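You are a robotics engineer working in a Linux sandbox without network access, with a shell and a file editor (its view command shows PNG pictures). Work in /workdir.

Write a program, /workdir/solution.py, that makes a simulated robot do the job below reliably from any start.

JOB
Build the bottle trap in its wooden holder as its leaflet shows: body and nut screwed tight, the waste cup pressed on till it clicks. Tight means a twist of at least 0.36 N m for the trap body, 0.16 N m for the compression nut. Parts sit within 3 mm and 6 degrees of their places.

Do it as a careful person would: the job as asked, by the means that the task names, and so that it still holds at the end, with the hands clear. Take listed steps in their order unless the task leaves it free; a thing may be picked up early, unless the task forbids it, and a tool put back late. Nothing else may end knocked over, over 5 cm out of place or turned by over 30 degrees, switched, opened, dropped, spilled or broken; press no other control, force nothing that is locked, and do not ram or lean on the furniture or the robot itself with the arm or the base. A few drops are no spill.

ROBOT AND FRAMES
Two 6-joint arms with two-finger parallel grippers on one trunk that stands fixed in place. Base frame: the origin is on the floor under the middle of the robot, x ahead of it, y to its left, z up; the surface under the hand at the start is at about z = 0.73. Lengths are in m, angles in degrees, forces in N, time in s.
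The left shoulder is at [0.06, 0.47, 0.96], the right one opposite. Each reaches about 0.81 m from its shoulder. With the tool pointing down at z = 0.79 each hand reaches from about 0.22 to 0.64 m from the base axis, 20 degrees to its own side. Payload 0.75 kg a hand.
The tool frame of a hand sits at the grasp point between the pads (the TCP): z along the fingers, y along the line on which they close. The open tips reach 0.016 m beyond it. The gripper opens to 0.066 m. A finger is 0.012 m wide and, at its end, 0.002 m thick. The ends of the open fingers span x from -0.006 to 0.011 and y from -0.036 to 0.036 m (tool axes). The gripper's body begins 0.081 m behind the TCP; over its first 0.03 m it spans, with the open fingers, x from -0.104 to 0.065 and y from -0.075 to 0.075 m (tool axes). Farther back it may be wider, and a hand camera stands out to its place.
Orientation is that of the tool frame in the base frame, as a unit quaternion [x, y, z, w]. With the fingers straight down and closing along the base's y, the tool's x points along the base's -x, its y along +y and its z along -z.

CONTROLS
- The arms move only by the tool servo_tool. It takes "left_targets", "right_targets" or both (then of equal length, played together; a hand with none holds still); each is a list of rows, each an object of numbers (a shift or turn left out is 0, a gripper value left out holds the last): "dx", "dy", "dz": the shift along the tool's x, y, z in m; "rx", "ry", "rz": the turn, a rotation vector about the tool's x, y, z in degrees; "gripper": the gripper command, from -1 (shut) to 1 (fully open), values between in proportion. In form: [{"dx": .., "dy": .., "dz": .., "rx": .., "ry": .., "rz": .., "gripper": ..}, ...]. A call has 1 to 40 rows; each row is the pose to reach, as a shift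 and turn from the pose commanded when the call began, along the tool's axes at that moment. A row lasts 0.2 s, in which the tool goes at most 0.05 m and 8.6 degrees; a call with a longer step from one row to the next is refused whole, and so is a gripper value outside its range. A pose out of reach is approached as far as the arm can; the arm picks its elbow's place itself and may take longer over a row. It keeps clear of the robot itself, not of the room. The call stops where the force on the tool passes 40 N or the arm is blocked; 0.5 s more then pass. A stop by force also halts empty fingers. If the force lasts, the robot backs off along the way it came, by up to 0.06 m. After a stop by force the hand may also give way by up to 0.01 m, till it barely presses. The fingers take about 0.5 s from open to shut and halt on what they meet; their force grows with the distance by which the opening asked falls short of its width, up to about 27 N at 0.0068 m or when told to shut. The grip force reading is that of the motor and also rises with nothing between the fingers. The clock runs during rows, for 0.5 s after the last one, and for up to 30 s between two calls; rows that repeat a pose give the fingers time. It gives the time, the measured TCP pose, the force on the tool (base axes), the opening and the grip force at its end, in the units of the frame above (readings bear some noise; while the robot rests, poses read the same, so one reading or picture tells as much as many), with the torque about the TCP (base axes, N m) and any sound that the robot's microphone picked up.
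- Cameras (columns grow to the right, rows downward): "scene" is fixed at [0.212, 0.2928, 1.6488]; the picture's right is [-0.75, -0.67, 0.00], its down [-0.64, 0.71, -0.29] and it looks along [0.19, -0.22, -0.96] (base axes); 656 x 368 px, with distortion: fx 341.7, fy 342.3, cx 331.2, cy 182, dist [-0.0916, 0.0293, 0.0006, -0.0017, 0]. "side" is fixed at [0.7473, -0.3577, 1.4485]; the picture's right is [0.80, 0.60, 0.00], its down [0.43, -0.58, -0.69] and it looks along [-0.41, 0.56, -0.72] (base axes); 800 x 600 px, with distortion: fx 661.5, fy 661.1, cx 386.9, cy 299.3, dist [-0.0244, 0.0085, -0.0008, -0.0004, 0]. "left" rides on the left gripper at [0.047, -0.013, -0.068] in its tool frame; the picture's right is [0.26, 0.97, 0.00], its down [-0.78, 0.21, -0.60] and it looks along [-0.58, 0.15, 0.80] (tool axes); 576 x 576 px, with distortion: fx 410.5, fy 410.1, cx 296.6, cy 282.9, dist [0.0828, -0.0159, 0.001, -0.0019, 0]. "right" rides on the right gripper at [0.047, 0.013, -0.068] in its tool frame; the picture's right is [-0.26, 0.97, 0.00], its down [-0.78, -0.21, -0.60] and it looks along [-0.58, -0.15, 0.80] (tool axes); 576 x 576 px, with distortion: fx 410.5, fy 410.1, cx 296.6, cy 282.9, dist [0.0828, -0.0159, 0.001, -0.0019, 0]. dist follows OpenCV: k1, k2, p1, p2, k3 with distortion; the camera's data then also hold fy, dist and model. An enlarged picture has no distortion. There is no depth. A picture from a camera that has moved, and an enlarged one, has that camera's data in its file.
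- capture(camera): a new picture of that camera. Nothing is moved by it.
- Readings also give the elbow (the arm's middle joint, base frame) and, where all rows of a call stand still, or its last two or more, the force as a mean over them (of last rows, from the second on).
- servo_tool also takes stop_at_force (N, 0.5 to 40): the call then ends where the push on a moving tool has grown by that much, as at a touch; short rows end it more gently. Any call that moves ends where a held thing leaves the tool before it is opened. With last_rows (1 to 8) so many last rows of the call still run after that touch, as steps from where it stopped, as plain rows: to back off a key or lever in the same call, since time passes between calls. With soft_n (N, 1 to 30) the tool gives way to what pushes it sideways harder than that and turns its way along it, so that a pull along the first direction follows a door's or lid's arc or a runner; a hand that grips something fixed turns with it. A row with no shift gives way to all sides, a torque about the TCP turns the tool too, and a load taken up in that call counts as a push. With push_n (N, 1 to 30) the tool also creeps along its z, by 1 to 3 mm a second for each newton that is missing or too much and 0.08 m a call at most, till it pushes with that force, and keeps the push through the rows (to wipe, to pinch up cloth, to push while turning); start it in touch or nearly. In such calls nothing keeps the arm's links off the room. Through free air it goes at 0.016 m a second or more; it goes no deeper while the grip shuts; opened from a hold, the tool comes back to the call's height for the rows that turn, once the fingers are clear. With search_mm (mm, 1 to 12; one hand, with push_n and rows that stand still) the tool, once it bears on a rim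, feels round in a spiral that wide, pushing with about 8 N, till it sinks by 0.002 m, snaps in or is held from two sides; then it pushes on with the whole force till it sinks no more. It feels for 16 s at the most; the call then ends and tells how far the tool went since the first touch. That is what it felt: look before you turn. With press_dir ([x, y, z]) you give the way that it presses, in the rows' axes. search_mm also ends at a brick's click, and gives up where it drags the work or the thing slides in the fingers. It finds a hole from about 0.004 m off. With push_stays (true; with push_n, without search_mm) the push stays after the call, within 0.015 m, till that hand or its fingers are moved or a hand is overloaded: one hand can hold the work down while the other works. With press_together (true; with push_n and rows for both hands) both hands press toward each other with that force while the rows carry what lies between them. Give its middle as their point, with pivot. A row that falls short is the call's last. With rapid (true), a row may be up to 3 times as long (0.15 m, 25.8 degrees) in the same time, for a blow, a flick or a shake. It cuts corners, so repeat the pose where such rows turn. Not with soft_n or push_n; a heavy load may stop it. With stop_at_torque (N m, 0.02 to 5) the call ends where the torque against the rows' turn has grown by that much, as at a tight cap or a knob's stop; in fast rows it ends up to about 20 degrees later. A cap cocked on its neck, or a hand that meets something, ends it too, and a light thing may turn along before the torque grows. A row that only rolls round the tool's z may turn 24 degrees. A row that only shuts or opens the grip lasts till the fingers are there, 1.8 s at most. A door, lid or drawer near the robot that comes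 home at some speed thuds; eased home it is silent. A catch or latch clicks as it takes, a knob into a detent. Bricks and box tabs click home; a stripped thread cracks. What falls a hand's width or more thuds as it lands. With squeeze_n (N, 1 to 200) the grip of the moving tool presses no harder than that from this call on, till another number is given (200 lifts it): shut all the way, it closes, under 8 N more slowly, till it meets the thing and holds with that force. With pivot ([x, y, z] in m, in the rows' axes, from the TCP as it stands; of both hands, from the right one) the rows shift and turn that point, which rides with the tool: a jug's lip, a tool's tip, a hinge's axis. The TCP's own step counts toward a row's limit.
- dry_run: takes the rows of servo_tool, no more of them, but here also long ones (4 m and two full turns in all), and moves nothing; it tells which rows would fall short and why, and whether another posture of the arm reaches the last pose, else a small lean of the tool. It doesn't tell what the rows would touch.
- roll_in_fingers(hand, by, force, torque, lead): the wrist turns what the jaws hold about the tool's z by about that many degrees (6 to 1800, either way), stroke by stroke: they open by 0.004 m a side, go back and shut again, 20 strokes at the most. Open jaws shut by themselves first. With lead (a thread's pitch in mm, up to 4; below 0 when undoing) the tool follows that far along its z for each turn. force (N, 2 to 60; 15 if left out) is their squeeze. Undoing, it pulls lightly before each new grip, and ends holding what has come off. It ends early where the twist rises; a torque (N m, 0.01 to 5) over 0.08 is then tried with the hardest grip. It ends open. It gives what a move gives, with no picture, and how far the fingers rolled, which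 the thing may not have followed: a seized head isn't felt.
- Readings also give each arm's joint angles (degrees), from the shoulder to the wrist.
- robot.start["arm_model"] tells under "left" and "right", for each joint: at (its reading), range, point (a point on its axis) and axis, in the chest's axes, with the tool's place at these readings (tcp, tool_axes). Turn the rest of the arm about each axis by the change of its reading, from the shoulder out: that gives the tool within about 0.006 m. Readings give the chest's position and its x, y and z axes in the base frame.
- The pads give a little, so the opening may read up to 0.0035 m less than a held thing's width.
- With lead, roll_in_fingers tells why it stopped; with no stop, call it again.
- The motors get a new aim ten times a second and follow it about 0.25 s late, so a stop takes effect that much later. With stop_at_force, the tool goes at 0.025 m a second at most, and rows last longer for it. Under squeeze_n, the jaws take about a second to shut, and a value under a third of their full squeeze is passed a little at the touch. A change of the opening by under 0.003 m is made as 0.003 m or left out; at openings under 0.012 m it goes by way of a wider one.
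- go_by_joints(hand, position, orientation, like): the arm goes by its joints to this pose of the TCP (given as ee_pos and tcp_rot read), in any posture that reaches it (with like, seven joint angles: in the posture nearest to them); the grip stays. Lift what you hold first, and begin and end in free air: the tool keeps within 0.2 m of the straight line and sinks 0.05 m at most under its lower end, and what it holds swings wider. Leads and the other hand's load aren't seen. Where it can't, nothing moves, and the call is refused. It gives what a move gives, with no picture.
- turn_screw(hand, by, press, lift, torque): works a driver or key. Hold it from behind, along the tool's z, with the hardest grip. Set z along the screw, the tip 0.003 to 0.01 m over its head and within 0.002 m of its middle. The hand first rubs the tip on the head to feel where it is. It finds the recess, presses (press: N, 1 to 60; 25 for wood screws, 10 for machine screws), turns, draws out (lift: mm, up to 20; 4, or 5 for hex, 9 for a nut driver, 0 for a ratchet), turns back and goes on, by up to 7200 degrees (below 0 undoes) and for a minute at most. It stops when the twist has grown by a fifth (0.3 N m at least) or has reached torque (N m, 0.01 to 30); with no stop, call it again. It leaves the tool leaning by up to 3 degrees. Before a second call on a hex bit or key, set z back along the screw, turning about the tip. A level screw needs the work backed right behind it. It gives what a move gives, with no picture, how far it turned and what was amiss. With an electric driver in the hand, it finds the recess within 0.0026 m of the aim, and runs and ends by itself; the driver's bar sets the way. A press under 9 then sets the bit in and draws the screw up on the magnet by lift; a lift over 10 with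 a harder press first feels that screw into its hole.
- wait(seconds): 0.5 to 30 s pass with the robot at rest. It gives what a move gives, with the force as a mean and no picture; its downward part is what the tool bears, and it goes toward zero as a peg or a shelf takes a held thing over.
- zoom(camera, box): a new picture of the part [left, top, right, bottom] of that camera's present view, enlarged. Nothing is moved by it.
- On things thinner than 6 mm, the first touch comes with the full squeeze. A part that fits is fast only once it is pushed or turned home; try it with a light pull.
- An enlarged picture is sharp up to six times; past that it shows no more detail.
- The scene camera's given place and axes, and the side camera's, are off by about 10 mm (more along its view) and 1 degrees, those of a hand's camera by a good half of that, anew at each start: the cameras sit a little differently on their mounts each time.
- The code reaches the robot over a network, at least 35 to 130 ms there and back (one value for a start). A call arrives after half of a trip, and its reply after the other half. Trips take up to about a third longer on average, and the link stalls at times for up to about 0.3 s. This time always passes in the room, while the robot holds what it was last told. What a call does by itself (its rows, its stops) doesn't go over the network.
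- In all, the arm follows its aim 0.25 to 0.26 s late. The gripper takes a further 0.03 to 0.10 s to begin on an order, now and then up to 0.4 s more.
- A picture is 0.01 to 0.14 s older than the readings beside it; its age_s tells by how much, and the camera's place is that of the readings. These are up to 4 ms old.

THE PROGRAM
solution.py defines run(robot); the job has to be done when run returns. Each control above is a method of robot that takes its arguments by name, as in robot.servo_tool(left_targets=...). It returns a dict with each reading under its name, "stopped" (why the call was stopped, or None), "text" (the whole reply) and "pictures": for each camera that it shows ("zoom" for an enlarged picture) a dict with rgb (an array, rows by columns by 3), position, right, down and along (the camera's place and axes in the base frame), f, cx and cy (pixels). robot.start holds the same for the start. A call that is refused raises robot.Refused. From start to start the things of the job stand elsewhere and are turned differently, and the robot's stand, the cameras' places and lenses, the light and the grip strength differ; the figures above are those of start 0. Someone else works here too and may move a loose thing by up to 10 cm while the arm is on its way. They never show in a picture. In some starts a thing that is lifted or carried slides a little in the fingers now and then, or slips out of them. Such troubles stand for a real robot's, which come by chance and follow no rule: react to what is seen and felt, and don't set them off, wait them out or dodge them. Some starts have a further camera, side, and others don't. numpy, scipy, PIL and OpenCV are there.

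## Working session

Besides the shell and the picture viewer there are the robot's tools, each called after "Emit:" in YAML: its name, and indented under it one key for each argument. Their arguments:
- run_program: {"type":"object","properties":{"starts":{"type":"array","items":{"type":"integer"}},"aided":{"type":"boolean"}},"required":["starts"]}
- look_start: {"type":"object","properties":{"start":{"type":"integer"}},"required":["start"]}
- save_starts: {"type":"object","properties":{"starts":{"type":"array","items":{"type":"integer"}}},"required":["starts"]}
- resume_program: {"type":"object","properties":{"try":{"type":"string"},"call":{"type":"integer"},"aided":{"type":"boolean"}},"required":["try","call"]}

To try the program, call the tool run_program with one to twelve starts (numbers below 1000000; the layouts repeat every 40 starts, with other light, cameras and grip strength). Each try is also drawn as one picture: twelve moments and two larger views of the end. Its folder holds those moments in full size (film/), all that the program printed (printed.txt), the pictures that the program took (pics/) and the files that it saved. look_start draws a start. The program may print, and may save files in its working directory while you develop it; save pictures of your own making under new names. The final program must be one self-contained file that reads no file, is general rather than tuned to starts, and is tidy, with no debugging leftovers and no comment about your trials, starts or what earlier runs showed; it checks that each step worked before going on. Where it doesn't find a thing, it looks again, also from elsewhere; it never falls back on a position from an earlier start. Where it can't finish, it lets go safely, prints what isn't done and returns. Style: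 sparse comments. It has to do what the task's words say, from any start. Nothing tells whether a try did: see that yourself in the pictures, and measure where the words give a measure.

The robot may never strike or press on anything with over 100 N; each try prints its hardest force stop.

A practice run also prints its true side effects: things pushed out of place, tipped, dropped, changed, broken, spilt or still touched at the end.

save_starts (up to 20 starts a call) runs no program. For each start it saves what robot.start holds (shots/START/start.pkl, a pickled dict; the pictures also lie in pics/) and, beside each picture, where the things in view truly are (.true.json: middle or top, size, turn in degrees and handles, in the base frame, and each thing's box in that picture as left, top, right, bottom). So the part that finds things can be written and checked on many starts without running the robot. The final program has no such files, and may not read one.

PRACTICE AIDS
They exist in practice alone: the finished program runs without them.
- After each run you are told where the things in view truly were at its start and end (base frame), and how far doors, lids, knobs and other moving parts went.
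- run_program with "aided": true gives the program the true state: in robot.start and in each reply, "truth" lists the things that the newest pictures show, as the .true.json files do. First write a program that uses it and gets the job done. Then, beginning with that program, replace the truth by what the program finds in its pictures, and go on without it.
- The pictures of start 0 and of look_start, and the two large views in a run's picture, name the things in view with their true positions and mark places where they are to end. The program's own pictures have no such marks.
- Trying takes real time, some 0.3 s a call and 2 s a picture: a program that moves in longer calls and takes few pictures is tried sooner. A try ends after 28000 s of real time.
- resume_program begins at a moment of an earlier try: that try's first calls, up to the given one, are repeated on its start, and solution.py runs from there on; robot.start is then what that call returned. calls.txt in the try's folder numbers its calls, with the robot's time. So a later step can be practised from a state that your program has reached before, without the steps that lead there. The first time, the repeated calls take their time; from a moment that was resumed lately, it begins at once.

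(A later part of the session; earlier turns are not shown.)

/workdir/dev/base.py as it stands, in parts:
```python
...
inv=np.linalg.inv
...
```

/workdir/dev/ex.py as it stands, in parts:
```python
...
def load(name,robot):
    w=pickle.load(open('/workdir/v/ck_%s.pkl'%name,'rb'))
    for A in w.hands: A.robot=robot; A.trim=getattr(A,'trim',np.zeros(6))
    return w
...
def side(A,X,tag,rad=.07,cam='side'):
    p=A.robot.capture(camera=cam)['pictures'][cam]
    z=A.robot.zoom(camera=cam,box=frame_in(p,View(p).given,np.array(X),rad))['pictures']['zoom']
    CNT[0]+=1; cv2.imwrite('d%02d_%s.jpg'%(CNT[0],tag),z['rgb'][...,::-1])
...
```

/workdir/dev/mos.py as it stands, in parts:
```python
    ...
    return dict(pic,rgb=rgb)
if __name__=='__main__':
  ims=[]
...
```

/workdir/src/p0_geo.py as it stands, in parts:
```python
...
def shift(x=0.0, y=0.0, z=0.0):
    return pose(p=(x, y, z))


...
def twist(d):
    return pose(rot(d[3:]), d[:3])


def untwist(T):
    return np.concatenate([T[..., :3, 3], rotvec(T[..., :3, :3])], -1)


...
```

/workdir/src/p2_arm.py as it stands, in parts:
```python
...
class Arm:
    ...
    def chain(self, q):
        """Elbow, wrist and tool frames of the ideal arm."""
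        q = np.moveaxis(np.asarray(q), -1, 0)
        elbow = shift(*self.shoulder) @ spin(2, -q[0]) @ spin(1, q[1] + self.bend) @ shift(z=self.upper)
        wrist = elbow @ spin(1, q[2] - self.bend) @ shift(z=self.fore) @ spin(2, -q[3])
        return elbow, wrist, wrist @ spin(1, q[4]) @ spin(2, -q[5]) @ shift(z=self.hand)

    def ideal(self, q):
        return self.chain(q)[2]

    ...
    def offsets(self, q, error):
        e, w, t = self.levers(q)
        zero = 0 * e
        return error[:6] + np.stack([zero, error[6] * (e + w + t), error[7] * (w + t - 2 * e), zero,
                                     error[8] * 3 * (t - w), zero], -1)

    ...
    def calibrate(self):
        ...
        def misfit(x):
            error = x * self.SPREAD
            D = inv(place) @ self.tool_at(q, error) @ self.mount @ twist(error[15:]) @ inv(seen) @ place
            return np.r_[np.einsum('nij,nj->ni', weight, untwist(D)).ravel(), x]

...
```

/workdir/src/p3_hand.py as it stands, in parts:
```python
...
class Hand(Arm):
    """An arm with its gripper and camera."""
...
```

```bash
cd /workdir && cat src/p4_survey.py src/p5_plan.py dev/ex.py dev/dbg.py solution.py util.py m.py
```

```text
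from p3_hand import *


# ------------------------------------------------------------------ survey

CORNER, EXTENT = np.array([0.86, 0.5]), np.array([0.7, 1.0])
PARTS = ('bowl', 'bowl seal', 'body', 'tube', 'tube seal', 'nut', 'cup', 'strainer')
SUPPORTS = ('holder', 'seal rest', 'tube stand')


def lying(height, roll=0, slope=0):
    return shift(z=height * MM) @ spin(1, np.pi / 2 - slope * DEG) @ spin(2, roll * DEG)


# The ways in which a thing may rest on the table, each with the turn after which it looks the same.
RESTS = dict({name: [(np.eye(4), 0)] for name in SHAPES}, **{
    'holder': [(np.eye(4), 180)], 'seal rest': [(np.eye(4), 180)], 'tube stand': [(np.eye(4), 90)],
    'body': [(np.eye(4), 360), (lying(29.5, 77), 360), (lying(29.5, -77), 360)],
    'tube': [(np.eye(4), 0), (lying(16, 0, 3.5), 360)]})


# A circle (radius, height) on each thing, and how much lighter and how much redder than the table it is there.
WHITE, GREY, BLACK = ((0.3, 2), (-0.55, -0.12)), ((-0.35, 0.45), (-0.55, -0.12)), ((-2, -0.1), (-0.55, -0.15))
BLUE, WOOD = ((-0.5, 1), (-2, -0.45)), ((0, 0.6), (-0.05, 0.4))
SKINS = {'bowl': (22.5, 60, WHITE), 'bowl seal': (27.3, 4, BLACK), 'body': (20, 45, WHITE), 'tube': (14.3, 104, GREY),
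         'tube seal': (18.4, 6, BLUE), 'nut': (21, 24, WHITE), 'cup': (28, 39, GREY), 'strainer': (3, 28.8, GREY),
         'tank cap': (8, 18, BLACK), 'drip dish': (34, 16, BLUE), 'bristle head': (20, 28, WOOD),
         'tube stand': (24, 10, WOOD)}


def from_above(views, cell):
    """Joins views from one point into one that looks straight down."""
    def lens(view):
        return np.array([[view.f, 0, view.centre[0]], [0, view.f, view.centre[1]], [0, 0, 1]]) @ view.camera[:3, :3].T

    eye, (rows, columns) = views[0].eye, (EXTENT / cell).astype(int)
    cy, cx = (CORNER - eye[:2]) / cell
    plan = dict(position=eye, right=[0, -1, 0], down=[-1, 0, 0], along=[0, 0, -1], f=(eye[2] - TABLE) / cell,
                cx=cx, cy=cy)
    flat, canvas = View(dict(plan, rgb=np.zeros((1, 1, 3), np.uint8))), np.zeros((rows, columns, 4), np.uint8)
    for view in views:
        rgb = cv2.GaussianBlur(view.rgb, (0, 0), max(0.1, 0.4 * (view.f / flat.f - 1)))
        tile = cv2.warpPerspective(np.dstack([rgb, view.valid]), lens(flat) @ inv(lens(view)), (columns, rows))
        canvas = np.where(tile[..., 3:] > 0, tile, canvas)
    return View(dict(plan, rgb=canvas[..., :3].copy(), valid=canvas[..., 3].copy()), screens=views[0].screens)


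def ballot(view, shape, T, cell):
    """For each place of a thing on the table, the share of its level edges that a view from above shows."""
    eye = apply(inv(T), UP)
    P, D = (np.vstack(column) for column in zip(*(solid.edges(eye, 6 * MM) for solid in shape)))
    keep = np.abs(D @ T[2, :3]) < 0.5
    for solid in shape:
        keep &= ~solid.blocks(P, eye)
    P, D = apply(shift(*CORNER, TABLE) @ T, P[keep]), D[keep] @ T[:3, :3].T * [1, 1, 0]
    size, votes = tuple((EXTENT[::-1] / cell).astype(int)), 0
    for k, (x, y), z in zip(view.directions(P, D), view.pixels(P), P[:, 2]):
        scale = cell * view.f / (view.eye[2] - z)
        votes += cv2.warpAffine(view.ridges[k], np.array([[scale, 0, x], [0, scale, y]]), size,
                                flags=cv2.WARP_INVERSE_MAP | cv2.INTER_NEAREST)
    return votes / len(P)


def loose_spread(T, rise=4 * MM):
    """How unsure the pose of a resting thing is, in its own axes."""
    upward = np.abs(T[2, :3]) > 0.7
    return np.r_[np.where(upward, rise, 6 * MM), np.where(upward, 0.15, 0.004 if upward[2] else 0.08)]


def merit(view, name, found):
    """How well a match agrees with a view from above, in its edges and in its colour."""
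    score = found.score * min(1, found.share / 0.7)
    if name not in SKINS:
        return score
    (radius, z, limits), a = SKINS[name], np.arange(24) * np.pi / 12
    u = view.pixels(apply(found.pose, np.c_[radius * np.cos(a), radius * np.sin(a), 0 * a + z] * MM))
    x, y = np.clip(u, 0, view.size - 1).round().astype(int).T
    tone = np.median(view.tones[y, x], 0) - view.backdrop
    return score * (1 if all(low < value < high for value, (low, high) in zip(tone, limits)) else 0.65)


def candidates(coarse, fine, name, rise=6 * MM, cell=2.5 * MM):
    """Matches of a thing anywhere on the table."""
    for rest, period in RESTS[name]:
        poses = [spin(2, a * DEG) @ shift(*-apply(rest, MIDDLE[name])[:2]) @ rest
                 for a in range(-period // 2, period // 2, 10) or [0]]
        votes = np.array([ballot(coarse, SHAPES[name], T, cell) for T in poses])
        for x, y in peaks(votes.max(0), 4 if period else 10, 6):
            low = np.maximum([y - 4, x - 4], 0)
            near = votes[:, low[0]:y + 5, low[1]:x + 5]
            for k in np.argsort(-near.max((1, 2)))[:1 + len(poses) // 12]:
                cells = low + np.unravel_index(near[k].argmax(), near[k].shape)
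                T = shift(*CORNER - cell * cells, TABLE) @ poses[k]
                yield fit([fine], SHAPES[name], T, loose_spread(T, rise), (8, 4, 3))


def find_leaflet(view):
    """The foot of the leaflet is a long straight step from dark wood to pale card."""
    cell, tones = (view.eye[2] - TABLE) / view.f, view.tones[..., 0] - view.tones[..., 1]
    pale = np.clip((tones - view.backdrop[0] + view.backdrop[1]) / 0.5, 0, 1) * view.valid
    before = cv2.dilate(np.maximum(pale, 1.0 - view.valid), np.ones((12, 1)), anchor=(0, 0))
    foot, half = np.roll(pale, 1, 0) - np.roll(before, -1, 0), int(0.21 / cell)
    best = 0.3, None
    for yaw in np.arange(-15, 15.1, 0.5) * DEG:
        line, across = np.zeros((101, 2 * half + 1), np.float32), np.arange(-half, half + 1)
        line[np.round(50 - across * np.tan(yaw)).astype(int), half + across] = 1 / len(across)
        _, strength, _, (x, y) = cv2.minMaxLoc(cv2.filter2D(foot, -1, line, borderType=cv2.BORDER_CONSTANT))
        if strength > best[0]:
            best = strength, shift(*CORNER - cell * np.array([y, x]), TABLE) @ spin(2, yaw)
    return best[1]


class World:
    """Where the things are. Its frame is the scene camera's, set right by the holder; the arms are fitted to it."""

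    def __init__(self, robot):
        self.robot, self.things, self.fixed = robot, {}, ['holder']
        self.lens = robot.start['pictures']['scene']
        self.camera = View(self.lens).given

    def screens(self, but=None):
        return [(SHAPES[name], self.things[name]) for name in self.fixed[1:] if name != but]

    def overview(self):
        """Enlarged pictures from the scene camera that together cover the table."""
        view = View(self.lens, self.camera)
        middle = self.things.get('holder', np.eye(4))[1, 3]
        x, y = np.mgrid[0.2:0.76:0.02, -0.34 if self.things else -0.46:0.38 if self.things else 0.46:0.02]
        u = np.clip(view.pixels(np.c_[x.ravel(), y.ravel() + middle, 0 * x.ravel() + TABLE]), 0, view.size)
        box = view.size / np.clip((view.eye[2] - TABLE) / view.f / (0.6 * MM), 1, 6)
        columns, rows = (np.linspace(low, high - size, int((high - low) / size / 0.97) + 1)
                         for low, high, size in zip(u.min(0), u.max(0), box))
        return [self.robot.zoom(camera='scene', box=np.r_[a, b, [a, b] + box].tolist())['pictures']['zoom']
                for a in columns for b in rows if ((u > [a, b]) & (u < [a, b] + box)).all(1).sum() > 3]

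    def survey(self):
        pictures = self.overview()
        if 'holder' not in self.things:
            views = [View(picture, self.camera) for picture in pictures]
            fine = from_above(views, 0.6 * MM)
            found = max(candidates(from_above(views, 1.3 * MM), fine, 'holder', 30 * MM),
                        key=lambda found: merit(fine, 'holder', found))
            found = fit([fine], SHAPES['holder'], found.pose, [0.03] * 3 + [0.012, 0.012, 0.05], (6, 4, 3))
            if merit(fine, 'holder', found) < 0.55:
                raise Trouble('the holder is not to be seen')
            place = found.pose[:3, 3] + self.camera[:3, 2] * (TABLE - found.pose[2, 3]) / self.camera[2, 2]
            self.things['holder'] = shift(*place) @ spin(2, heading(found.pose[:3, 0]))
            self.camera = self.things['holder'] @ inv(found.pose) @ self.camera
        return self.take_in([View(picture, self.camera, self.screens()) for picture in pictures])

    def take_in(self, views):
        """Places the loose things that the views show, and returns their names."""
        fine, coarse = from_above(views, 0.6 * MM), from_above(views, 1.3 * MM)
        if 'leaflet' not in self.things and find_leaflet(coarse) is not None:
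            self.things['leaflet'] = find_leaflet(coarse)
        matches, seen = [], {}
        for name in [name for name in SHAPES if name not in self.fixed + ['leaflet']]:
            T = self.things.get(name)
            found = [] if T is None else [fit([fine], SHAPES[name], T, loose_spread(T), (8, 4, 3))]
            if not found or merit(fine, name, found[0]) < 0.66:
                found += candidates(coarse, fine, name)
            matches += [(merit(fine, name, match), name, match.pose) for match in found]
        taken = np.zeros_like(fine.valid)
        for score, name, T in sorted(matches, key=lambda match: -match[0] - 0.3 * (match[1] in PARTS)):
            middle = apply(T, MIDDLE[name])
            x, y = np.clip(fine.pixels(middle), 0, fine.size - 1).astype(int)
            barred = any(self.gap(middle[None], other) < 0 for other in ('leaflet', 'holder') if other in self.things)
            if score > 0.54 and name not in seen and not barred and (name in SUPPORTS or not taken[y, x]):
                seen[name] = T
                if name not in SUPPORTS:
                    cv2.fillConvexPoly(taken, cv2.convexHull(fine.pixels(apply(T, CORNERS[name])).astype(np.int32)), 1)
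        for name in sorted(seen, key=lambda name: name not in SUPPORTS):
            self.things[name] = self.grounded(name, seen[name], fine.eye)
        return set(seen)

    def grounded(self, name, T, eye):
        """Moves a pose along the sight line until the thing rests on the table or on what lies under it."""
        sight = eye - apply(T, MIDDLE[name])
        T = shift(*sight / sight[2] * (TABLE - apply(T, CORNERS[name])[:, 2].min())) @ T
        under = [] if name in SUPPORTS else [other for other in SUPPORTS if other in self.things]
        for _ in range(28):
            if all(self.gap(apply(T, CORNERS[name] * [0.8, 0.8, 1]), other).min() > -0.1 * MM for other in under):
                break
            T = shift(*sight / sight[2] * 0.5 * MM) @ T
        return T

    def gap(self, P, name):
        P = apply(inv(self.things[name]), P)
        return np.min([solid.gap(P) for solid in SHAPES[name][:3]], 0)
from p4_survey import *


# ---------------------------------------------------------------- planning

def hand_balls(opening, sign):
    """Balls (x, y, z, radius) that stand for a gripper in the tool frame."""
    balls = []
    for back in (0, 5, 11, 18, 26, 35, 45, 56, 68, 80):
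        t, margin = min(back / 68, 1), min(back / 12, 2.5)
        xs, ys = np.linspace(-1.5 - 24 * t, 8.5 + 16 * t, 2 if back < 20 else 3), (6 * t, 2.5 + 0.42 * back)
        balls += [(x, side * (opening / MM / 2 + y), 13.6 - back, margin) for x in xs for y in ys for side in (-1, 1)]
    balls += [(x, y, z, 12) for x in (-31, 24) for y in np.linspace(-69, 69, 9) for z in (-77, -104)]
    balls += [(-3, y, z, 12) for y in (-69, 69) for z in (-77, -104)]
    balls += [(x, -13 * sign, z, 15) for x in (40, 52) for z in (-77, -90)]
    balls += [(x, y, z, 14) for x, z in ((-64, -110), (-88, -105), (-105, -120), (-100, -140)) for y in (-16, 0, 16)]
    return np.array(balls + [(0, 0, z, 46) for z in (-135, -165, -195)]) * MM


class Planner(World):
    """Finds poses and ways in which an arm keeps clear of the things."""

    def gaps(self, hand, q, opening, but=(), load=None):
        """For each posture, how far the arm and its load (name, pose in the tool) stay from each thing."""
        balls = hand_balls(opening, hand.sign)
        if load:
            balls = np.vstack([balls, np.pad(apply(load[1], CORNERS[load[0]][::3]), ((0, 0), (0, 1)))])
        elbow, wrist, _ = (T[:, None, :3, 3] for T in hand.chain(q))
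        forearm = apply(hand.stand(hand.error), wrist + np.linspace(0, 0.6, 5)[:, None] * (elbow - wrist))
        P = np.concatenate([apply(hand.tool_at(q), balls[:, :3]), forearm], 1)
        radius = np.r_[balls[:, 3], [45 * MM] * 5]
        unseen = (np.abs(P[..., 1] - self.things['holder'][1, 3]) > 0.44) | (P[..., 0] < 0.15)
        gaps = {'table': (P[..., 2] - radius - TABLE - 0.11 * unseen).min(1)}
        for name in self.things.keys() - set(but):
            offset = P - apply(self.things[name], MIDDLE[name])
            near = np.einsum('ijk,ijk->ij', offset, offset) < (RADIUS[name] + radius + 40 * MM) ** 2
            each = np.ones(near.shape)
            each[near] = self.gap(P[near], name)
            gaps[name] = (each - radius).min(1)
        return gaps

    def clearance(self, hand, q, opening=OPEN, but=(), load=None):
        return np.min(list(self.gaps(hand, q, opening, but, load).values()), 0)

    def costs(self, hand, tools, opening, but=(), shifts=(), backs=()):
        """How awkward each tool pose is, along with poses shifted up and drawn back from it; inf if impossible."""
        shape, tools = tools.shape[:-2], tools.reshape(-1, 4, 4)
        q = hand.joints_for(np.array([tools] + [shift(z=z) @ tools for z in shifts] + [tools @ shift(z=-z) for z in backs]))
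        able = hand.reaches(q).all(0) & (np.ptp(q, axis=0).max(1) < 50 * DEG)
        stretch, wrist = (q[..., 2].min(0) - hand.bend) / DEG, q[..., 4].min(0) / DEG
        cost = (np.maximum(40 - stretch, 0) / 18) ** 2 + (np.maximum(42 - wrist, 0) / 16) ** 2
        cost += (q[0, :, 3] / (110 * DEG)) ** 2 + (q[0, :, 5] / (165 * DEG)) ** 6
        for stage in q:
            if able.any():
                for name, gap in self.gaps(hand, stage[able], opening, but).items():
                    least, ample = (0.2 * MM, 4 * MM) if name in ('table', 'seal rest') else (2 * MM, 12 * MM)
                    cost[able] += np.where(gap < least, np.inf, 3 * (np.maximum(ample - gap, 0) / (10 * MM)) ** 2)
                able &= np.isfinite(cost)
        return np.where(able, cost, np.inf).reshape(shape)

    def route(self, hand, goal, opening, load=None):
        """Joint poses that lead to a goal over the things; None if there is no clear way."""
        def raised(q, height):
            q = hand.joints_for(shift(z=height) @ hand.tool_at(q)) if height else q
            low = np.maximum(hand.limits[:, 0] + 3 * DEG, [-9, -9, hand.bend + 12 * DEG, -9, 16 * DEG, -9])
            return np.clip(q, low, hand.limits[:, 1] - 3 * DEG)

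        best, but = (8 * MM, None), load[:1] if load else ()
        heights = (0, 0.04, 0.08, 0.13, 0.2)
        for first, last in sorted(((a, b) for a in heights for b in heights), key=sum):
            corners = [hand.q, raised(hand.q, first), raised(goal, last), goal]
            corners = [hand.q] + [b for a, b in zip(corners, corners[1:]) if np.abs(b - a).max() > 0.1 * DEG]
            fine = np.vstack([hand.q] + [np.linspace(a, b, int(np.abs(b - a).max() / (2.5 * DEG)) + 3)
                                         for a, b in zip(corners, corners[1:])])
            gap = self.clearance(hand, fine, opening, but, load)
            ends = [gap[k] + 0.2 * np.abs(fine - fine[k]).max(1) * 0.4 for k in (0, -1)]
            lack = (np.minimum(np.minimum(*ends), 30 * MM) - gap).max()
            if lack < best[0]:
                best = lack, np.vstack([hand.sweep(a, b) for a, b in zip(corners, corners[1:])] + [goal])
            if lack < 1 * MM:
                break
        return best[1]

    def go(self, hand, goal, grip=None, load=None):
        path = self.route(hand, goal, max(hand.width, grip or 0), load)
        if path is None:
            raise Trouble('no clear way for the %s arm' % hand.side)
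        hand.trim = np.zeros(6)
        if hand.follow(path, grip=grip)['stopped']:
            raise Trouble('the %s arm was stopped: %s' % (hand.side, hand.reply['stopped']))

    def vantages(self, hand, point, distances, leans, count=600, clear=35 * MM):
        """Postures from which a hand's camera has a point in view."""
        draw = np.random.default_rng(0).uniform
        R = pointing(draw(-np.pi, np.pi, count), draw(*leans, count), draw(-np.pi, np.pi, count))
        sight = unit((R @ hand.camera)[:, :3, 2] + 0.35 * R[:, :3, 2])
        R[:, :3, 3] = point - sight * draw(*distances, count)[:, None] - (R @ hand.camera)[:, :3, 3]
        q = hand.joints_for(R)
        q = q[hand.reaches(q, 10 * DEG) & (q[:, 4] > 25 * DEG) & (sight[:, 2] < -0.6)]
        return q[self.clearance(hand, q) > clear] if len(q) else q
import sys,time,pickle; sys.path[:0]=['/workdir/dev','/workdir/src','/workdir']
from base import Log
from p3_hand import *
from dbg import draw,crop,f6,mont
NAMES={'trap bowl':'bowl','bowl seal':'bowl seal','trap body':'body','inlet tube':'tube','tube seal':'tube seal','compression nut':'nut','waste cup':'cup','basket strainer':'strainer'}
CNT=[0]
def snap(v,items,tag):
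    CNT[0]+=1; cv2.imwrite('d%02d_%s.jpg'%(CNT[0],tag.replace(' ','_')),draw(v,items,1.5))
def calib(A,H):
    to=heading(H[:3,3]-A.shoulder); views=[]; qs=[]
    for k,(az,lean,roll,h,back) in enumerate([(0,10,0,.16,.06),(0,25,-50,.14,.08),(30,15,60,.16,.06),(0,0,120,.2,-.0),(-40,20,-110,.18,.0),(40,35,0,.15,.11),(-30,20,30,.22,.05)]):
        R=pointing(to+az*DEG,lean*DEG,roll*DEG); cam=R@A.camera
        # picture centre a bit short of the holder
        d=unit(cam[:3,2]+.35*R[:3,2]); eye=H[:3,3]+.016*UP-d*(h+.06)/-d[2]
        T=shift(*eye-cam[:3,3])@R
        q=A.joints_for(T)
        for _ in range(20):
            if q[2]>A.bend+.3: break
            T=shift(*-.01*unit((T[:3,3]-A.shoulder)*[1,1,0]))@T; q=A.joints_for(T)
        A.travel(q); A.relax()
        v=A.look(); views.append(v); qs.append(A.q.copy())
        t=time.time()
        f=search(v,SHAPES['holder'],H,[.01]*3+[.04]*3,.04 if k==0 else .012)
        f=fit([v],SHAPES['holder'],f.pose,[.01]*3+[.04]*3)
        print(k,q/DEG,(A.q-q)/DEG,T[:3,3]*1e3,f6(inv(H)@f.pose),'%.2f %d'%(f.score,f.count),'%.2fs'%(time.time()-t)); snap(v,[(SHAPES['holder'],f.pose)],'cal')
        A.sight(A.q.copy(),v,f,H); A.SPREAD=Arm.SPREAD.copy(); A.SPREAD[15:18]=4*MM; A.calibrate()
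    m=A.mount.copy(); print('mount',A.find_mount(views),f6(A.mount@inv(m)),'from holder',m[:3,:3]@A.error[15:18]*1e3)
    A.SPREAD=Arm.SPREAD; A.error[15:18]=0; A.calibrate(); print(A.error/A.SPREAD)
    for q,seen,place,w in A.sightings: print('  res',f6(inv(place)@A.tool_at(q)@A.camera@inv(seen)@place))
def save(obj): pickle.dump(obj,open('/workdir/v/state.pkl','wb'))
def state(A): return {k:v for k,v in A.__dict__.items() if k not in('robot','reply','lens')}
class W: pass
def ck(name,w):
    rs=[A.robot for A in w.hands]
    for A in w.hands: A.robot=None
    pickle.dump(w,open('/workdir/v/ck_%s.pkl'%name,'wb'))
    for A,r in zip(w.hands,rs): A.robot=r
def load(name,robot):
    w=pickle.load(open('/workdir/v/ck_%s.pkl'%name,'rb'))
    for A in w.hands: A.robot=robot; A.trim=getattr(A,'trim',np.zeros(6))
    return w
def tru(A,name):
    r=A.robot.capture(camera='side')
    for t in r.get('truth',[]):
        if NAMES.get(t['name'])==name: print('   TRUE',name,t['centre'],t['size'],t['yaw'],t['tilt'],t['foot_top_z'])
def side(A,X,tag,rad=.07,cam='side'):
    p=A.robot.capture(camera=cam)['pictures'][cam]
    z=A.robot.zoom(camera=cam,box=frame_in(p,View(p).given,np.array(X),rad))['pictures']['zoom']
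    CNT[0]+=1; cv2.imwrite('d%02d_%s.jpg'%(CNT[0],tag),z['rgb'][...,::-1])
def grasp_pose(T,height,az,pitch): return T@shift(z=height)@spin(2,az)@spin(1,np.pi-pitch)@inv(PADS)
def mid(name,T):
    P=np.vstack([s.corners() for s in SHAPES[name]]); lo,hi=P.min(0),P.max(0)
    return apply(T,(lo+hi)/2),norm(hi-lo)/2
def see(A,name,T,spread,span,screens=(),tag='see',level=False):
    c,r=mid(name,T); v=A.look(c,r+span,screens)
    f=search(v,SHAPES[name],T,spread,span,level); f=fit([v],SHAPES[name],f.pose,spread,(4,3))
    print(tag,name,'d',f6(inv(T)@f.pose),'at',f.pose[:3,3]*1e3,'lean %.1f'%(lean_of(f.pose)/DEG),'%.2f %d'%(f.score,f.count)); snap(v,[(SHAPES[name],f.pose)],tag+name)
    return f.pose
def err(A,T): return f6(A.tool@shift()@inv(T)@shift(*T[:3,3]))[:3]-T[:3,3]*1e3, rotvec(A.tool[:3,:3]@T[:3,:3].T)/DEG
def pick(A,name,T,height,az,pitch,width=0,yaw=False,lift=.1,G=None,**opt):
    sp=[.005,.005,.001,.003,.003,.2 if yaw else 1e-4] if G is None else [.005]*3+[.05]*3
    g=(lambda T:grasp_pose(T,height,az-heading(T[:3,0]),pitch)) if G is None else G
    for h in (.12,):
        A.travel(A.joints_for(shift(z=h)@g(T)),grip=OPEN)
    A.line(shift(z=.06)@g(T)); T=see(A,name,T,sp,.01,level=True)
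    A.line(shift(z=.025)@g(T)); A.relax(); T=see(A,name,T,sp,.003,level=True)
    A.settle(shift(z=.025)@g(T)); A.line(g(T),8*MM); A.settle(g(T),.8*MM,2); print('at grasp',*err(A,g(T)))
    A.grip(width,**opt); print('gripped %.1f mm %.1f N'%(A.width*1e3,A.reply[A.side+'_gripper_force']),*err(A,g(T)))
    I=inv(A.tool)@T; 
    A.line(shift(z=lift)@A.tool); A.relax()
    return inv(A.tool)@see(A,name,A.tool@I,[.002]*3+[.05,.05,.05 if yaw or G else 1e-4],.003,tag='held')
def rep(A,I,S,tag):
    d=f6(inv(S)@A.tool@I); r=A.reply
    print(tag,d,'F',np.array(r[A.side+'_wrist_force']),'lead',(A.aim-A.q-A.friction(A.q).mean(0))/DEG,'w %.1f'%(A.width*1e3),r['stopped'] or '',r.get('sound',''),[l for l in r['text'].split('\n') if 'sound' in l or 'heard' in l]); return d
def approach(A,name,T,g,sp=[.005,.005,.001,.003,.003,1e-4],screens=()):
    A.travel(A.joints_for(shift(z=.13)@g(T)),grip=OPEN)
    A.line(shift(z=.05)@g(T)); T=see(A,name,T,sp,.01,screens,level=True)
    A.line(shift(z=.018)@g(T)); A.relax(); T=see(A,name,T,sp,.003,screens,level=True)
    A.settle(shift(z=.018)@g(T)); A.line(g(T),8*MM); A.settle(g(T),.8*MM,2); A.relax(); print('at grasp',*err(A,g(T)))
    return T
def gr(A,wd,**o):
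    A.grip(wd,**o); print('grip %.1f -> %.1f mm %.1f N'%(wd*1e3,A.width*1e3,A.reply[A.side+'_gripper_force']))
def oval(A,name,T,screens=(),tag='oval'):
    """fit with squash along the closing axis"""
    c,r=mid(name,T); v=A.look(c,r+.004,screens); out=[]
    y=A.tool[:3,1]; T=T@spin(2,heading(T[:3,:3].T@y)-np.pi/2)
    class Ov:
        def __init__(s,b,ky,kx): s.b=b; s.k=np.array([kx,ky,1.])
        def edges(s,e,st):
            P,D=s.b.edges(e,st); u=unit(P*[1,1,0]); return P+u*(s.k-1)*[1,1,0],D
        def blocks(s,P,e):
            u=unit(P*[1,1,0]); return s.b.blocks(P-u*(s.k-1)*[1,1,0],e)
    for sq in np.arange(0,8.1,.5):
      for gx in (0,1):
        sh=[Ov(SHAPES[name][0],1-sq/2*MM,1+gx*sq/2*MM)]
        f=fit([v],sh,T,[.002]*3+[.05,.05,1e-4],(16,8,4,3)); out.append((f.score,sq,gx,f,sh))
    sc,sq,gx,f,sh=max(out,key=lambda o:o[0])
    print(tag,'w %.1f'%(A.width*1e3),'squash',sq,gx,'%.2f'%sc,f6(inv(T)@f.pose),f.pose[:3,3]*1e3); snap(v,[(sh,f.pose)],tag)
    return f.pose
def wall(T,r,z,az,pitch,sd=1): return T@spin(2,az-heading(T[:3,0]))@shift(y=sd*r,z=z)@spin(1,np.pi-pitch)@shift(-3.6*MM,0,-13.6*MM)
def tz(A,p):
    """torque about the vertical through p, from joint efforts"""
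    e=A.effort(); J=A.jacobian(A.q,apply(inv(A.tool),p)); return np.linalg.solve(J.T,e)
def txt(A):
    known=('time_s','left','right','chest')
    return [l for l in A.reply['text'].split('\n') if not l.startswith(known)]
import sys; sys.path[:0]=['/workdir','/workdir/src']
from p1_vision import *
from util import mont
np.set_printoptions(precision=2,suppress=True,linewidth=170)
def draw(v,items,k=2,gamma=1):
    im=cv2.resize((255*(v.rgb[...,::-1]/255.)**gamma).astype('u1'),None,fx=k,fy=k,interpolation=cv2.INTER_CUBIC)
    for (shape,T),col in zip(items,[(0,255,0),(0,0,255),(255,0,255),(0,255,255),(255,128,0)]*9):
        for x,y in (v.pixels(v.outline(shape,T)[0])+0.5)*k-0.5: cv2.circle(im,(int(x*16),int(y*16)),14,col,-1,cv2.LINE_AA,4)
    return im
def crop(v,im,X,rad,out=470):
    k=im.shape[1]/v.size[0]; c=(v.pixels(np.array(X,float))+.5)*k; r=rad*v.f/norm(X-v.eye)*k
    M=np.array([[1,0,r-c[0]],[0,1,r-c[1]]])*out/(2*r)
    return cv2.warpAffine(im,M,(out,out),flags=cv2.INTER_AREA)
def f6(T): 
    d=untwist(T); return np.r_[d[:3]*1e3,d[3:]/DEG]
import sys; sys.path[:0]=['/workdir/dev','/workdir/src']
from ex import *
from p5_plan import *
def park(A): return A.joints_for(shift(.2,.66*A.sign,1.05)@pointing(55*DEG*A.sign,0,0))
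def run(robot):
    hands=[Hand(robot,s) for s in ('left','right')]
    for A in hands: A.travel(park(A))
    w=Planner(robot); w.survey(); H=w.things['holder']; D={}
    for A in hands:
        q=w.vantages(A,H[:3,3]+.016*UP,(.24,.3),(0,25*DEG),clear=.07)
        first=q[np.argmin(np.abs(q-A.q).sum(1))]
        Q=w.vantages(A,H[:3,3]+.016*UP,(.15,.27),(0,80*DEG),3000); print(len(q),len(Q))
        done=[first]; views=[]; data=[]
        for k in range(36):
            w.go(A,done[-1]); A.relax()
            v=A.look(); views.append(v)
            f=search(v,SHAPES['holder'],H,[.01]*3+[.04]*3,.06 if k==0 else .02)
            f=fit([v],SHAPES['holder'],f.pose,[.01]*3+[.04]*3)
            if k<8 or f.score<.7: print(k,A.q/DEG,f6(inv(H)@f.pose),'%.2f %d'%(f.score,f.count))
            if f.score>.6:
                A.sight(A.q.copy(),v,f,H); A.SPREAD=Arm.SPREAD.copy(); A.SPREAD[15:18]=4*MM; data.append((A.q.copy(),A.aim.copy(),A.sightings[-1][1],f.information,f.score))
                if k<9: A.calibrate()
            done.append(Q[np.argmax(np.min([norm((Q-d)*[2,2,1.5,1,1.5,.5],axis=1) for d in done],0))] if k<12 else Q[k])
        print('mount',A.find_mount(views)); D[A.side]=(data,A.mount.copy())
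        w.go(A,park(A))
    pickle.dump((D,H,robot.start),open('cal.pkl','wb'))
import json,glob,os,pickle,numpy as np,cv2
def mont(ims,cols,path,scale=1.0,labels=None):
    ims=[cv2.resize(i,None,fx=scale,fy=scale,interpolation=cv2.INTER_AREA if scale<1 else cv2.INTER_CUBIC) if scale!=1 else i.copy() for i in ims]
    ims=[cv2.cvtColor(i,cv2.COLOR_GRAY2BGR) if i.ndim==2 else i for i in ims]
    h=max(i.shape[0] for i in ims); w=max(i.shape[1] for i in ims)
    rows=(len(ims)+cols-1)//cols
    o=np.zeros((rows*h,cols*w,3),np.uint8)
    for j,im in enumerate(ims):
        if labels is not None: cv2.putText(im,str(labels[j]),(4,18),0,0.6,(0,255,255),2)
        o[(j//cols)*h:(j//cols)*h+im.shape[0],(j%cols)*w:(j%cols)*w+im.shape[1]]=im
    cv2.imwrite(path,o)
def start(s): return pickle.load(open(f'shots/{s}/start.pkl','rb'))
def truth(s):
    th={}
    for f in glob.glob(f'shots/{s}/pics/*.true.json'):
        for t in json.load(open(f))['things']: th[t['name']]=t
    return th
def bgr(p): return cv2.cvtColor(p['rgb'],cv2.COLOR_RGB2BGR)
def plots(series,cols,path,W=420,H=300):
    """series: list of (title,[(x,y,colour,line)])"""
    ims=[]
    for title,ss in series:
        im=np.full((H,W,3),255,'u1'); X=np.concatenate([s[0] for s in ss]); Y=np.concatenate([s[1] for s in ss])
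        x0,x1,y0,y1=X.min(),X.max()+1e-9,Y.min(),Y.max()+1e-9
        f=lambda x,y:(int(45+(x-x0)/(x1-x0)*(W-55)),int(H-20-(y-y0)/(y1-y0)*(H-45)))
        for lo,hi,ax in((x0,x1,0),(y0,y1,1)):
            st=10**np.floor(np.log10((hi-lo)/3)); st*=5 if (hi-lo)/st>16 else 2 if (hi-lo)/st>8 else 1
            for t in np.arange(np.ceil(lo/st),hi/st)*st:
                a,b=(f(t,y0),f(t,y1)) if ax==0 else (f(x0,t),f(x1,t)); cv2.line(im,a,b,(225,225,225))
                cv2.putText(im,'%g'%round(t,6),(a[0]-10,H-5) if ax==0 else (2,a[1]+4),0,.38,(0,0,0))
        for s in ss:
            P=[f(x,y) for x,y in zip(s[0],s[1])]; c=s[2] if len(s)>2 else (200,0,0)
            for p in P: cv2.circle(im,p,2,c,-1)
            if len(s)>3: cv2.polylines(im,[np.array(P)],False,c)
        cv2.putText(im,title,(50,15),0,.5,(0,0,0)); ims.append(im)
    mont(ims,cols,path)
import sys,glob,cv2
from util import mont
run=glob.glob(f'runs/{sys.argv[1]}*')[0]; fs=sorted(glob.glob(run+'/d*.jpg'))
sel=eval(sys.argv[2]) if len(sys.argv)>2 else range(len(fs))
S=int(sys.argv[3]) if len(sys.argv)>3 else 450
ims=[];lab=[]
for i in sel:
    im=cv2.imread(fs[i]); k=S/max(im.shape[:2]); ims.append(cv2.resize(im,None,fx=k,fy=k,interpolation=cv2.INTER_AREA)); lab.append(fs[i].split('/')[-1][:-4])
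mont(ims,min(len(ims),1400//S),'v/a.png',labels=lab)
```

```bash
cd /workdir && cat > t11.py <<'EOF'
import sys,pickle; sys.path[:0]=['dev','src']
from ex import *
class R: pass
def loadset(s):
    D,H,start=pickle.load(open(f'runs/034_start{s}/cal.pkl','rb')); r=R(); r.start=start
    for sd in D:
        A=Hand(r,sd); data,mount=D[sd]; A.mount=mount
        q,aim,seen,info,sc=(np.array(c) for c in zip(*data))
        cover=inv(info+np.eye(6))+np.diag([.2*MM]*3+[.08*DEG]*3)**2
        W=np.swapaxes(np.linalg.cholesky(inv(cover)),1,2)
        yield s,A,H,q,aim,seen,W,sc,cover
def grav(A,q):
    "unit gravity torque features per joint for point masses"
    el,wr,tl=A.chain(q)
    f=[]
    for qq in q:
        e=np.vstack([np.zeros(6),1e-6*np.eye(6)])
        el,wr,tl=A.chain(qq+e)
        z=lambda T,p=(0,0,0):(lambda z:(z[1:]-z[0])/1e-6)((T@shift(*p))[:,2,3])
        f.append([z(el),z(wr),z(tl,(0,0,-.1)),z(tl,(.05,0,-.1))-z(tl,(0,0,-.1)),z(tl,(0,.05,-.1))-z(tl,(0,0,-.1))])
    return np.array(f)  # n, feature, joint
def run(name,feat,prior,sets,verbose=False):
    out=[]
    for s,A,H,q,aim,seen,W,sc,cover in sets:
        F=feat(A,q,aim)  # n,6,k
        k=F.shape[2]; S=np.r_[Arm.SPREAD[:6],Arm.SPREAD[9:15],[2*MM]*3,[.4*DEG]*3,prior]
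        def D(x,i=slice(None)):
            e=x*S
            T=shift(*A.shoulder)@twist(e[6:12])@shift(*-A.shoulder)@A.ideal(q[i]+e[:6]+F[i]@e[18:])
            return untwist(inv(H)@T@A.mount@twist(e[12:18])@inv(seen[i])@H)
        def fitx(i): return least_squares(lambda x:np.r_[np.einsum('nij,nj->ni',W[i],D(x,i)).ravel(),x],np.zeros(len(S)),loss='soft_l1',f_scale=2).x
        x=fitx(slice(None)); r=D(x); chi=np.einsum('nij,nj->ni',W,r)
        x8=fitx(slice(0,8)); r8=D(x8)[8:]
        rms=lambda r:np.sqrt((r**2).mean(0))/np.r_[[MM]*3,[DEG]*3]
        print(name,s,A.side[0],len(q),'rms',rms(r),'chi %.2f'%np.sqrt((chi**2).mean()),'pred8',rms(r8))
        if verbose: print('    off',x[:6]*S[:6]/DEG,'cam',x[12:18]*S[12:18]/np.r_[[MM]*3,[DEG]*3],'\n    extra',x[18:]*S[18:]/DEG)
        out.append((x*S,r))
    return out
sets=[d for s in (4,11) for d in loadset(s)]
def cur(A,q,aim):
    return np.stack([A.offsets(q,np.eye(21)[k]) for k in (6,7,8)],-1)
def diag(M): return M[:,:,None]*np.eye(6)
def g1(A,q,aim):
    G=grav(A,q); return diag(-(G[:,0]*1+G[:,1]*1+G[:,2]*1))[:,:,1:]
if __name__=='__main__':
    for d in sets: print('meas sd',np.sqrt(np.diagonal(d[8],axis1=1,axis2=2)).mean(0)/np.r_[[MM]*3,[DEG]*3],d[7].mean())
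    run('cur',cur,[DEG]*3,sets,True)
    run('grav',g1,[DEG,DEG,5*DEG,5*DEG,5*DEG],sets,True)
    run('grav+gain',lambda A,q,a:np.concatenate([g1(A,q,a),diag(q-q.mean(0))],2),[DEG,DEG,5*DEG,5*DEG,5*DEG]+[DEG]*6,sets,True)
    run('grav+sin',lambda A,q,a:np.concatenate([g1(A,q,a),diag(np.sin(q)),diag(np.cos(q))],2),[DEG,DEG,5*DEG,5*DEG,5*DEG]+[DEG]*12,sets,True)
    run('grav+lash',lambda A,q,a:np.concatenate([g1(A,q,a),diag(np.tanh(g1(A,q,a).sum(2)/.005))[:,:,3:]],2),[DEG,DEG,5*DEG,5*DEG,5*DEG]+[DEG]*3,sets,True)
EOF
time python t11.py
```

```text
meas sd [0.23 0.23 0.26 0.16 0.16 0.12] 0.8872095157730165
meas sd [0.23 0.24 0.29 0.18 0.18 0.13] 0.8484542167132114
meas sd [0.24 0.25 0.28 0.16 0.16 0.13] 0.8716511265077774
meas sd [0.24 0.23 0.3  0.19 0.19 0.13] 0.8653231873950094
cur 4 l 36 rms [0.15 0.19 0.3  0.11 0.07 0.05] chi 0.77 pred8 [0.25 0.3  0.31 0.17 0.07 0.06]
    off [ 0.11  0.07  0.2  -2.67 -0.66 -0.19] cam [-0.43 -1.98  1.76 -0.32  0.16  0.16] 
    extra [-0.06  0.02  0.04]
cur 4 r 36 rms [0.17 0.16 0.33 0.12 0.1  0.08] chi 0.71 pred8 [0.2  0.16 0.39 0.13 0.11 0.08]
    off [ 0.03 -0.04  0.34 -1.26 -0.24 -1.06] cam [-0.47 -1.94  1.83 -0.21  0.29  0.39] 
    extra [ 0.   -0.2   0.14]
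cur 11 l 36 rms [0.23 0.19 0.24 0.09 0.07 0.06] chi 0.68 pred8 [0.28 0.28 0.38 0.12 0.11 0.06]
    off [-0.27 -0.29  0.2   1.92  1.14  0.29] cam [-0.17 -1.64  2.44  0.03  0.01 -0.03] 
    extra [-0.15 -0.14  0.23]
cur 11 r 36 rms [0.58 0.28 1.34 0.14 0.13 0.1 ] chi 2.66 pred8 [0.73 0.54 1.6  0.16 0.26 0.08]
    off [-0.44  0.14  0.06  4.3   1.32  0.31] cam [ 0.44 -1.53  2.43  0.1  -0.13 -0.16] 
    extra [-0.14 -0.15  0.17]
grav 4 l 36 rms [0.14 0.19 0.3  0.12 0.07 0.06] chi 0.77 pred8 [0.22 0.28 0.3  0.16 0.07 0.07]
    off [ 0.11  0.17  0.13 -2.67 -0.65 -0.19] cam [-0.44 -1.91  1.62 -0.31  0.16  0.16] 
    extra [-0.09  0.18  0.61 -0.05  0.  ]
grav 4 r 36 rms [0.17 0.15 0.34 0.12 0.11 0.08] chi 0.72 pred8 [0.21 0.15 0.42 0.13 0.13 0.07]
    off [ 0.03 -0.18  0.36 -1.27 -0.2  -1.06] cam [-0.47 -1.85  1.68 -0.21  0.29  0.39] 
    extra [ 0.06 -0.16  0.31  0.34  0.  ]
grav 11 l 36 rms [0.24 0.21 0.26 0.09 0.08 0.06] chi 0.70 pred8 [0.25 0.24 0.34 0.11 0.09 0.07]
    off [-0.24 -0.32  0.12  1.92  1.2   0.3 ] cam [-0.18 -1.48  2.21  0.04  0.01 -0.03] 
    extra [-0.12  0.19  1.19  0.04  0.  ]
grav 11 r 36 rms [0.58 0.29 1.35 0.14 0.12 0.09] chi 2.66 pred8 [0.71 0.49 1.61 0.16 0.27 0.08]
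    off [-0.45 -0.19  0.19  4.3   1.39  0.31] cam [ 0.43 -1.43  2.19  0.08 -0.13 -0.16] 
    extra [-0.03 -0.26 -0.3  -0.1   0.  ]
grav+gain 4 l 36 rms [0.13 0.19 0.26 0.12 0.07 0.06] chi 0.72 pred8 [0.22 0.28 0.36 0.16 0.07 0.08]
    off [ 0.11  0.62 -0.37 -2.67 -0.65 -0.19] cam [-0.43 -2.13  2.02 -0.31  0.16  0.16] 
    extra [-0.37  0.89  0.93 -0.04  0.    0.02  0.29  0.18  0.02  0.01 -0.  ]
grav+gain 4 r 36 rms [0.17 0.16 0.32 0.12 0.1  0.07] chi 0.69 pred8 [0.19 0.16 0.41 0.14 0.13 0.07]
    off [ 0.03  0.29  0.03 -1.27 -0.24 -1.07] cam [-0.46 -1.72  1.45 -0.2   0.29  0.39] 
    extra [-0.21  0.24 -0.41 -0.05  0.   -0.1   0.14  0.01 -0.02 -0.04  0.01]
grav+gain 11 l 36 rms [0.2  0.19 0.25 0.09 0.07 0.07] chi 0.67 pred8 [0.22 0.19 0.39 0.11 0.08 0.08]
    off [-0.23  0.16  0.13  1.93  1.14  0.32] cam [-0.2  -1.29  1.71  0.05  0.01 -0.03] 
    extra [-0.45  0.32  0.54 -0.01 -0.   -0.11  0.01 -0.2  -0.04 -0.14  0.01]
grav+gain 11 r 36 rms [0.57 0.28 1.31 0.14 0.12 0.09] chi 2.60 pred8 [0.76 0.43 1.68 0.15 0.23 0.1 ]
    off [-0.45  0.25 -0.15  4.3   1.4   0.33] cam [ 0.41 -1.49  2.36  0.1  -0.13 -0.16] 
    extra [-0.37  0.3  -0.91 -0.05  0.    0.03  0.33  0.1  -0.04  0.03  0.  ]
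grav+sin 4 l 36 rms [0.13 0.18 0.24 0.12 0.07 0.06] chi 0.70 pred8 [0.25 0.34 0.5  0.17 0.07 0.08]
    off [ 0.08  0.45 -0.38 -2.67 -0.24 -0.17] cam [-0.45 -2.02  1.82 -0.32  0.16  0.16] 
    extra [-0.36  0.71  0.92  0.04  0.    0.12  0.25  0.26  0.03 -0.25 -0.    0.05 -0.16 -0.05 -0.02 -0.34 -0.01]
grav+sin 4 r 36 rms [0.17 0.16 0.31 0.12 0.1  0.07] chi 0.67 pred8 [0.28 0.23 0.5  0.15 0.13 0.09]
    off [ 0.03  0.28  0.11 -1.26 -0.3  -1.07] cam [-0.45 -1.8   1.56 -0.2   0.28  0.39] 
    extra [-0.11  0.23 -0.53  0.1  -0.   -0.06  0.02 -0.08 -0.07  0.04  0.03 -0.07 -0.09 -0.01  0.    0.07  0.02]
grav+sin 11 l 36 rms [0.19 0.18 0.25 0.08 0.07 0.07] chi 0.65 pred8 [0.27 0.24 0.37 0.13 0.1  0.12]
    off [-0.23  0.06  0.19  1.92  1.11  0.33] cam [-0.2  -1.37  1.87  0.06  0.01 -0.03] 
    extra [-0.46  0.31 -1.18  0.32  0.   -0.03  0.12 -0.14 -0.22 -0.06  0.06  0.07  0.04  0.13  0.01  0.14  0.02]
grav+sin 11 r 36 rms [0.5  0.25 1.31 0.14 0.11 0.09] chi 2.52 pred8 [0.9  0.56 1.68 0.22 0.2  0.23]
    off [-0.39 -0.19 -0.25  4.33  1.39  0.31] cam [ 0.43 -1.62  2.53  0.12 -0.13 -0.16] 
    extra [-0.47  1.08 -0.    0.09  0.    0.12  0.75 -0.35 -0.09 -0.01  0.01 -0.13  0.32 -0.24 -0.02 -0.02  0.07]
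grav+lash 4 l 36 rms [0.14 0.19 0.3  0.12 0.08 0.06] chi 0.77 pred8 [0.21 0.26 0.31 0.16 0.07 0.08]
    off [ 0.11  0.16  0.13 -2.67 -0.65 -0.2 ] cam [-0.44 -1.89  1.58 -0.31  0.16  0.16] 
    extra [-0.09  0.22  0.84  0.09 -0.   -0.01 -0.01  0.  ]
grav+lash 4 r 36 rms [0.16 0.15 0.34 0.12 0.11 0.08] chi 0.72 pred8 [0.23 0.18 0.42 0.13 0.13 0.07]
    off [ 0.03 -0.18  0.36 -1.27 -0.2  -1.06] cam [-0.47 -1.83  1.66 -0.2   0.29  0.39] 
    extra [ 0.06 -0.12  0.57  0.45  0.   -0.01 -0.01  0.  ]
grav+lash 11 l 36 rms [0.24 0.21 0.26 0.09 0.08 0.06] chi 0.70 pred8 [0.31 0.24 0.28 0.12 0.08 0.08]
    off [-0.24 -0.31  0.13  1.92  1.2   0.3 ] cam [-0.19 -1.49  2.22  0.04  0.01 -0.03] 
    extra [-0.12  0.17  1.08 -0.23 -0.    0.01  0.01  0.  ]
grav+lash 11 r 36 rms [0.57 0.28 1.35 0.14 0.12 0.09] chi 2.66 pred8 [1.1  0.79 1.54 0.15 0.29 0.11]
    off [-0.45 -0.23  0.2   4.3   1.4   0.31] cam [ 0.43 -1.43  2.2   0.08 -0.13 -0.16] 
    extra [-0.03 -0.27 -0.83  0.11  0.    0.02 -0.01  0.  ]
real	0m5.146s
user	0m5.153s
sys	0m0.100s
```

```bash
cd /workdir && ls runs/034_start0 | head -20; cat runs/034_start0/printed.txt | tail -30; tail -12 runs/034_start0/calls.txt | cut -c1-400; python - <<'EOF'
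import pickle
s=pickle.load(open('shots/0/start.pkl','rb')); print(s['arm_model']['left'])
EOF
```

```text
calls.txt
film
film.png
pics
printed.txt
solution.py
395 970
0 [ 49.29  10.2  110.86   1.01  44.39  10.51] [ 3.86 -2.74  3.24 -0.6   0.29 -1.12] 0.90 316
1 [  42.55   58.74   30.32   -1.01   93.61 -152.84] [-4.32  3.19 -3.61  0.22 -0.24  0.08] 0.90 389
2 [  52.22   14.41  134.49 -163.4    24.82  -43.3 ] [ 0.36 -0.28 -0.11  0.26 -1.09  0.71] 0.91 368
3 [ 20.37  57.29  47.    40.33  84.18 160.93] [-0.1  -0.67  0.64 -0.04 -0.08  0.16] 0.92 330
4 [ 27.86  18.29 142.46 144.88  50.28  15.59] [-1.12 -0.73 -0.19 -0.31  0.11 -0.13] 0.93 333
5 [ 49.15  24.48 116.37  53.23  57.09 -65.68] [0. 0. 0. 0. 0. 0.] 0.00 0
Traceback (most recent call last):
  File "solution.py", line 15, in run
    w.go(A,done[-1]); A.relax()
                      ~~~~~~~^^
  File "/workdir/src/p3_hand.py", line 59, in relax
    self.send([(self.aim + middle) / 2, middle])
    ~~~~~~~~~^^^^^^^^^^^^^^^^^^^^^^^^^^^^^^^^^^^
  File "/workdir/src/p2_arm.py", line 148, in send
    reply = self.read(self.robot.servo_tool(**{self.side + '_targets': rows}, **options))
                      ~~~~~~~~~~~~~~~~~~~~~^^^^^^^^^^^^^^^^^^^^^^^^^^^^^^^^^^^^^^^^^^^^^
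Refused: row 1 steps farther than a row can; nothing moved
26 49.8 s servo_tool
27 56.3 s servo_tool
28 57.3 s servo_tool
29 57.3 s capture
30 62.5 s servo_tool
31 63.5 s servo_tool
32 63.5 s capture
33 70.5 s servo_tool
34 71.3 s servo_tool
35 72.0 s servo_tool
36 72.1 s capture
37 73.1 s servo_tool
{'at': [24.22, 3.31, 0.0, 94.12, 0.07, 83.16, 24.1], 'range': [[-175.0, 175.0], [-104.0, 70.0], [0.0, 0.0], [2.0, 178.0], [-175.0, 175.0], [-105.0, 126.0], [-175.0, 175.0]], 'point': [[0.06, 0.47, -0.0481], [0.06, 0.47, 0.0], [0.06, 0.47, 0.0], [0.13, 0.4385, 0.2961], [0.3109, 0.3572, 0.2702], [0.4013, 0.3165, 0.2573], [0.4003, 0.3168, 0.1526]], 'axis': [[0.0, 0.0, -1.0], [0.4102, 0.912, 0.0], [0.0, 0.0, 0.0], [0.4102, 0.912, 0.0], [-0.9043, 0.4068, 0.1292], [0.4101, 0.9121, -0.0013], [0.0098, -0.003, 0.9999]], 'slides': [False, False, False, False, False, False, False], 'tcp': [0.3994, 0.3171, 0.0576], 'tool_axes': [[-1.0, 0.0011, 0.009], [0.0011, 1.0, 0.003], [-0.009, 0.003, -1.0]]}
```

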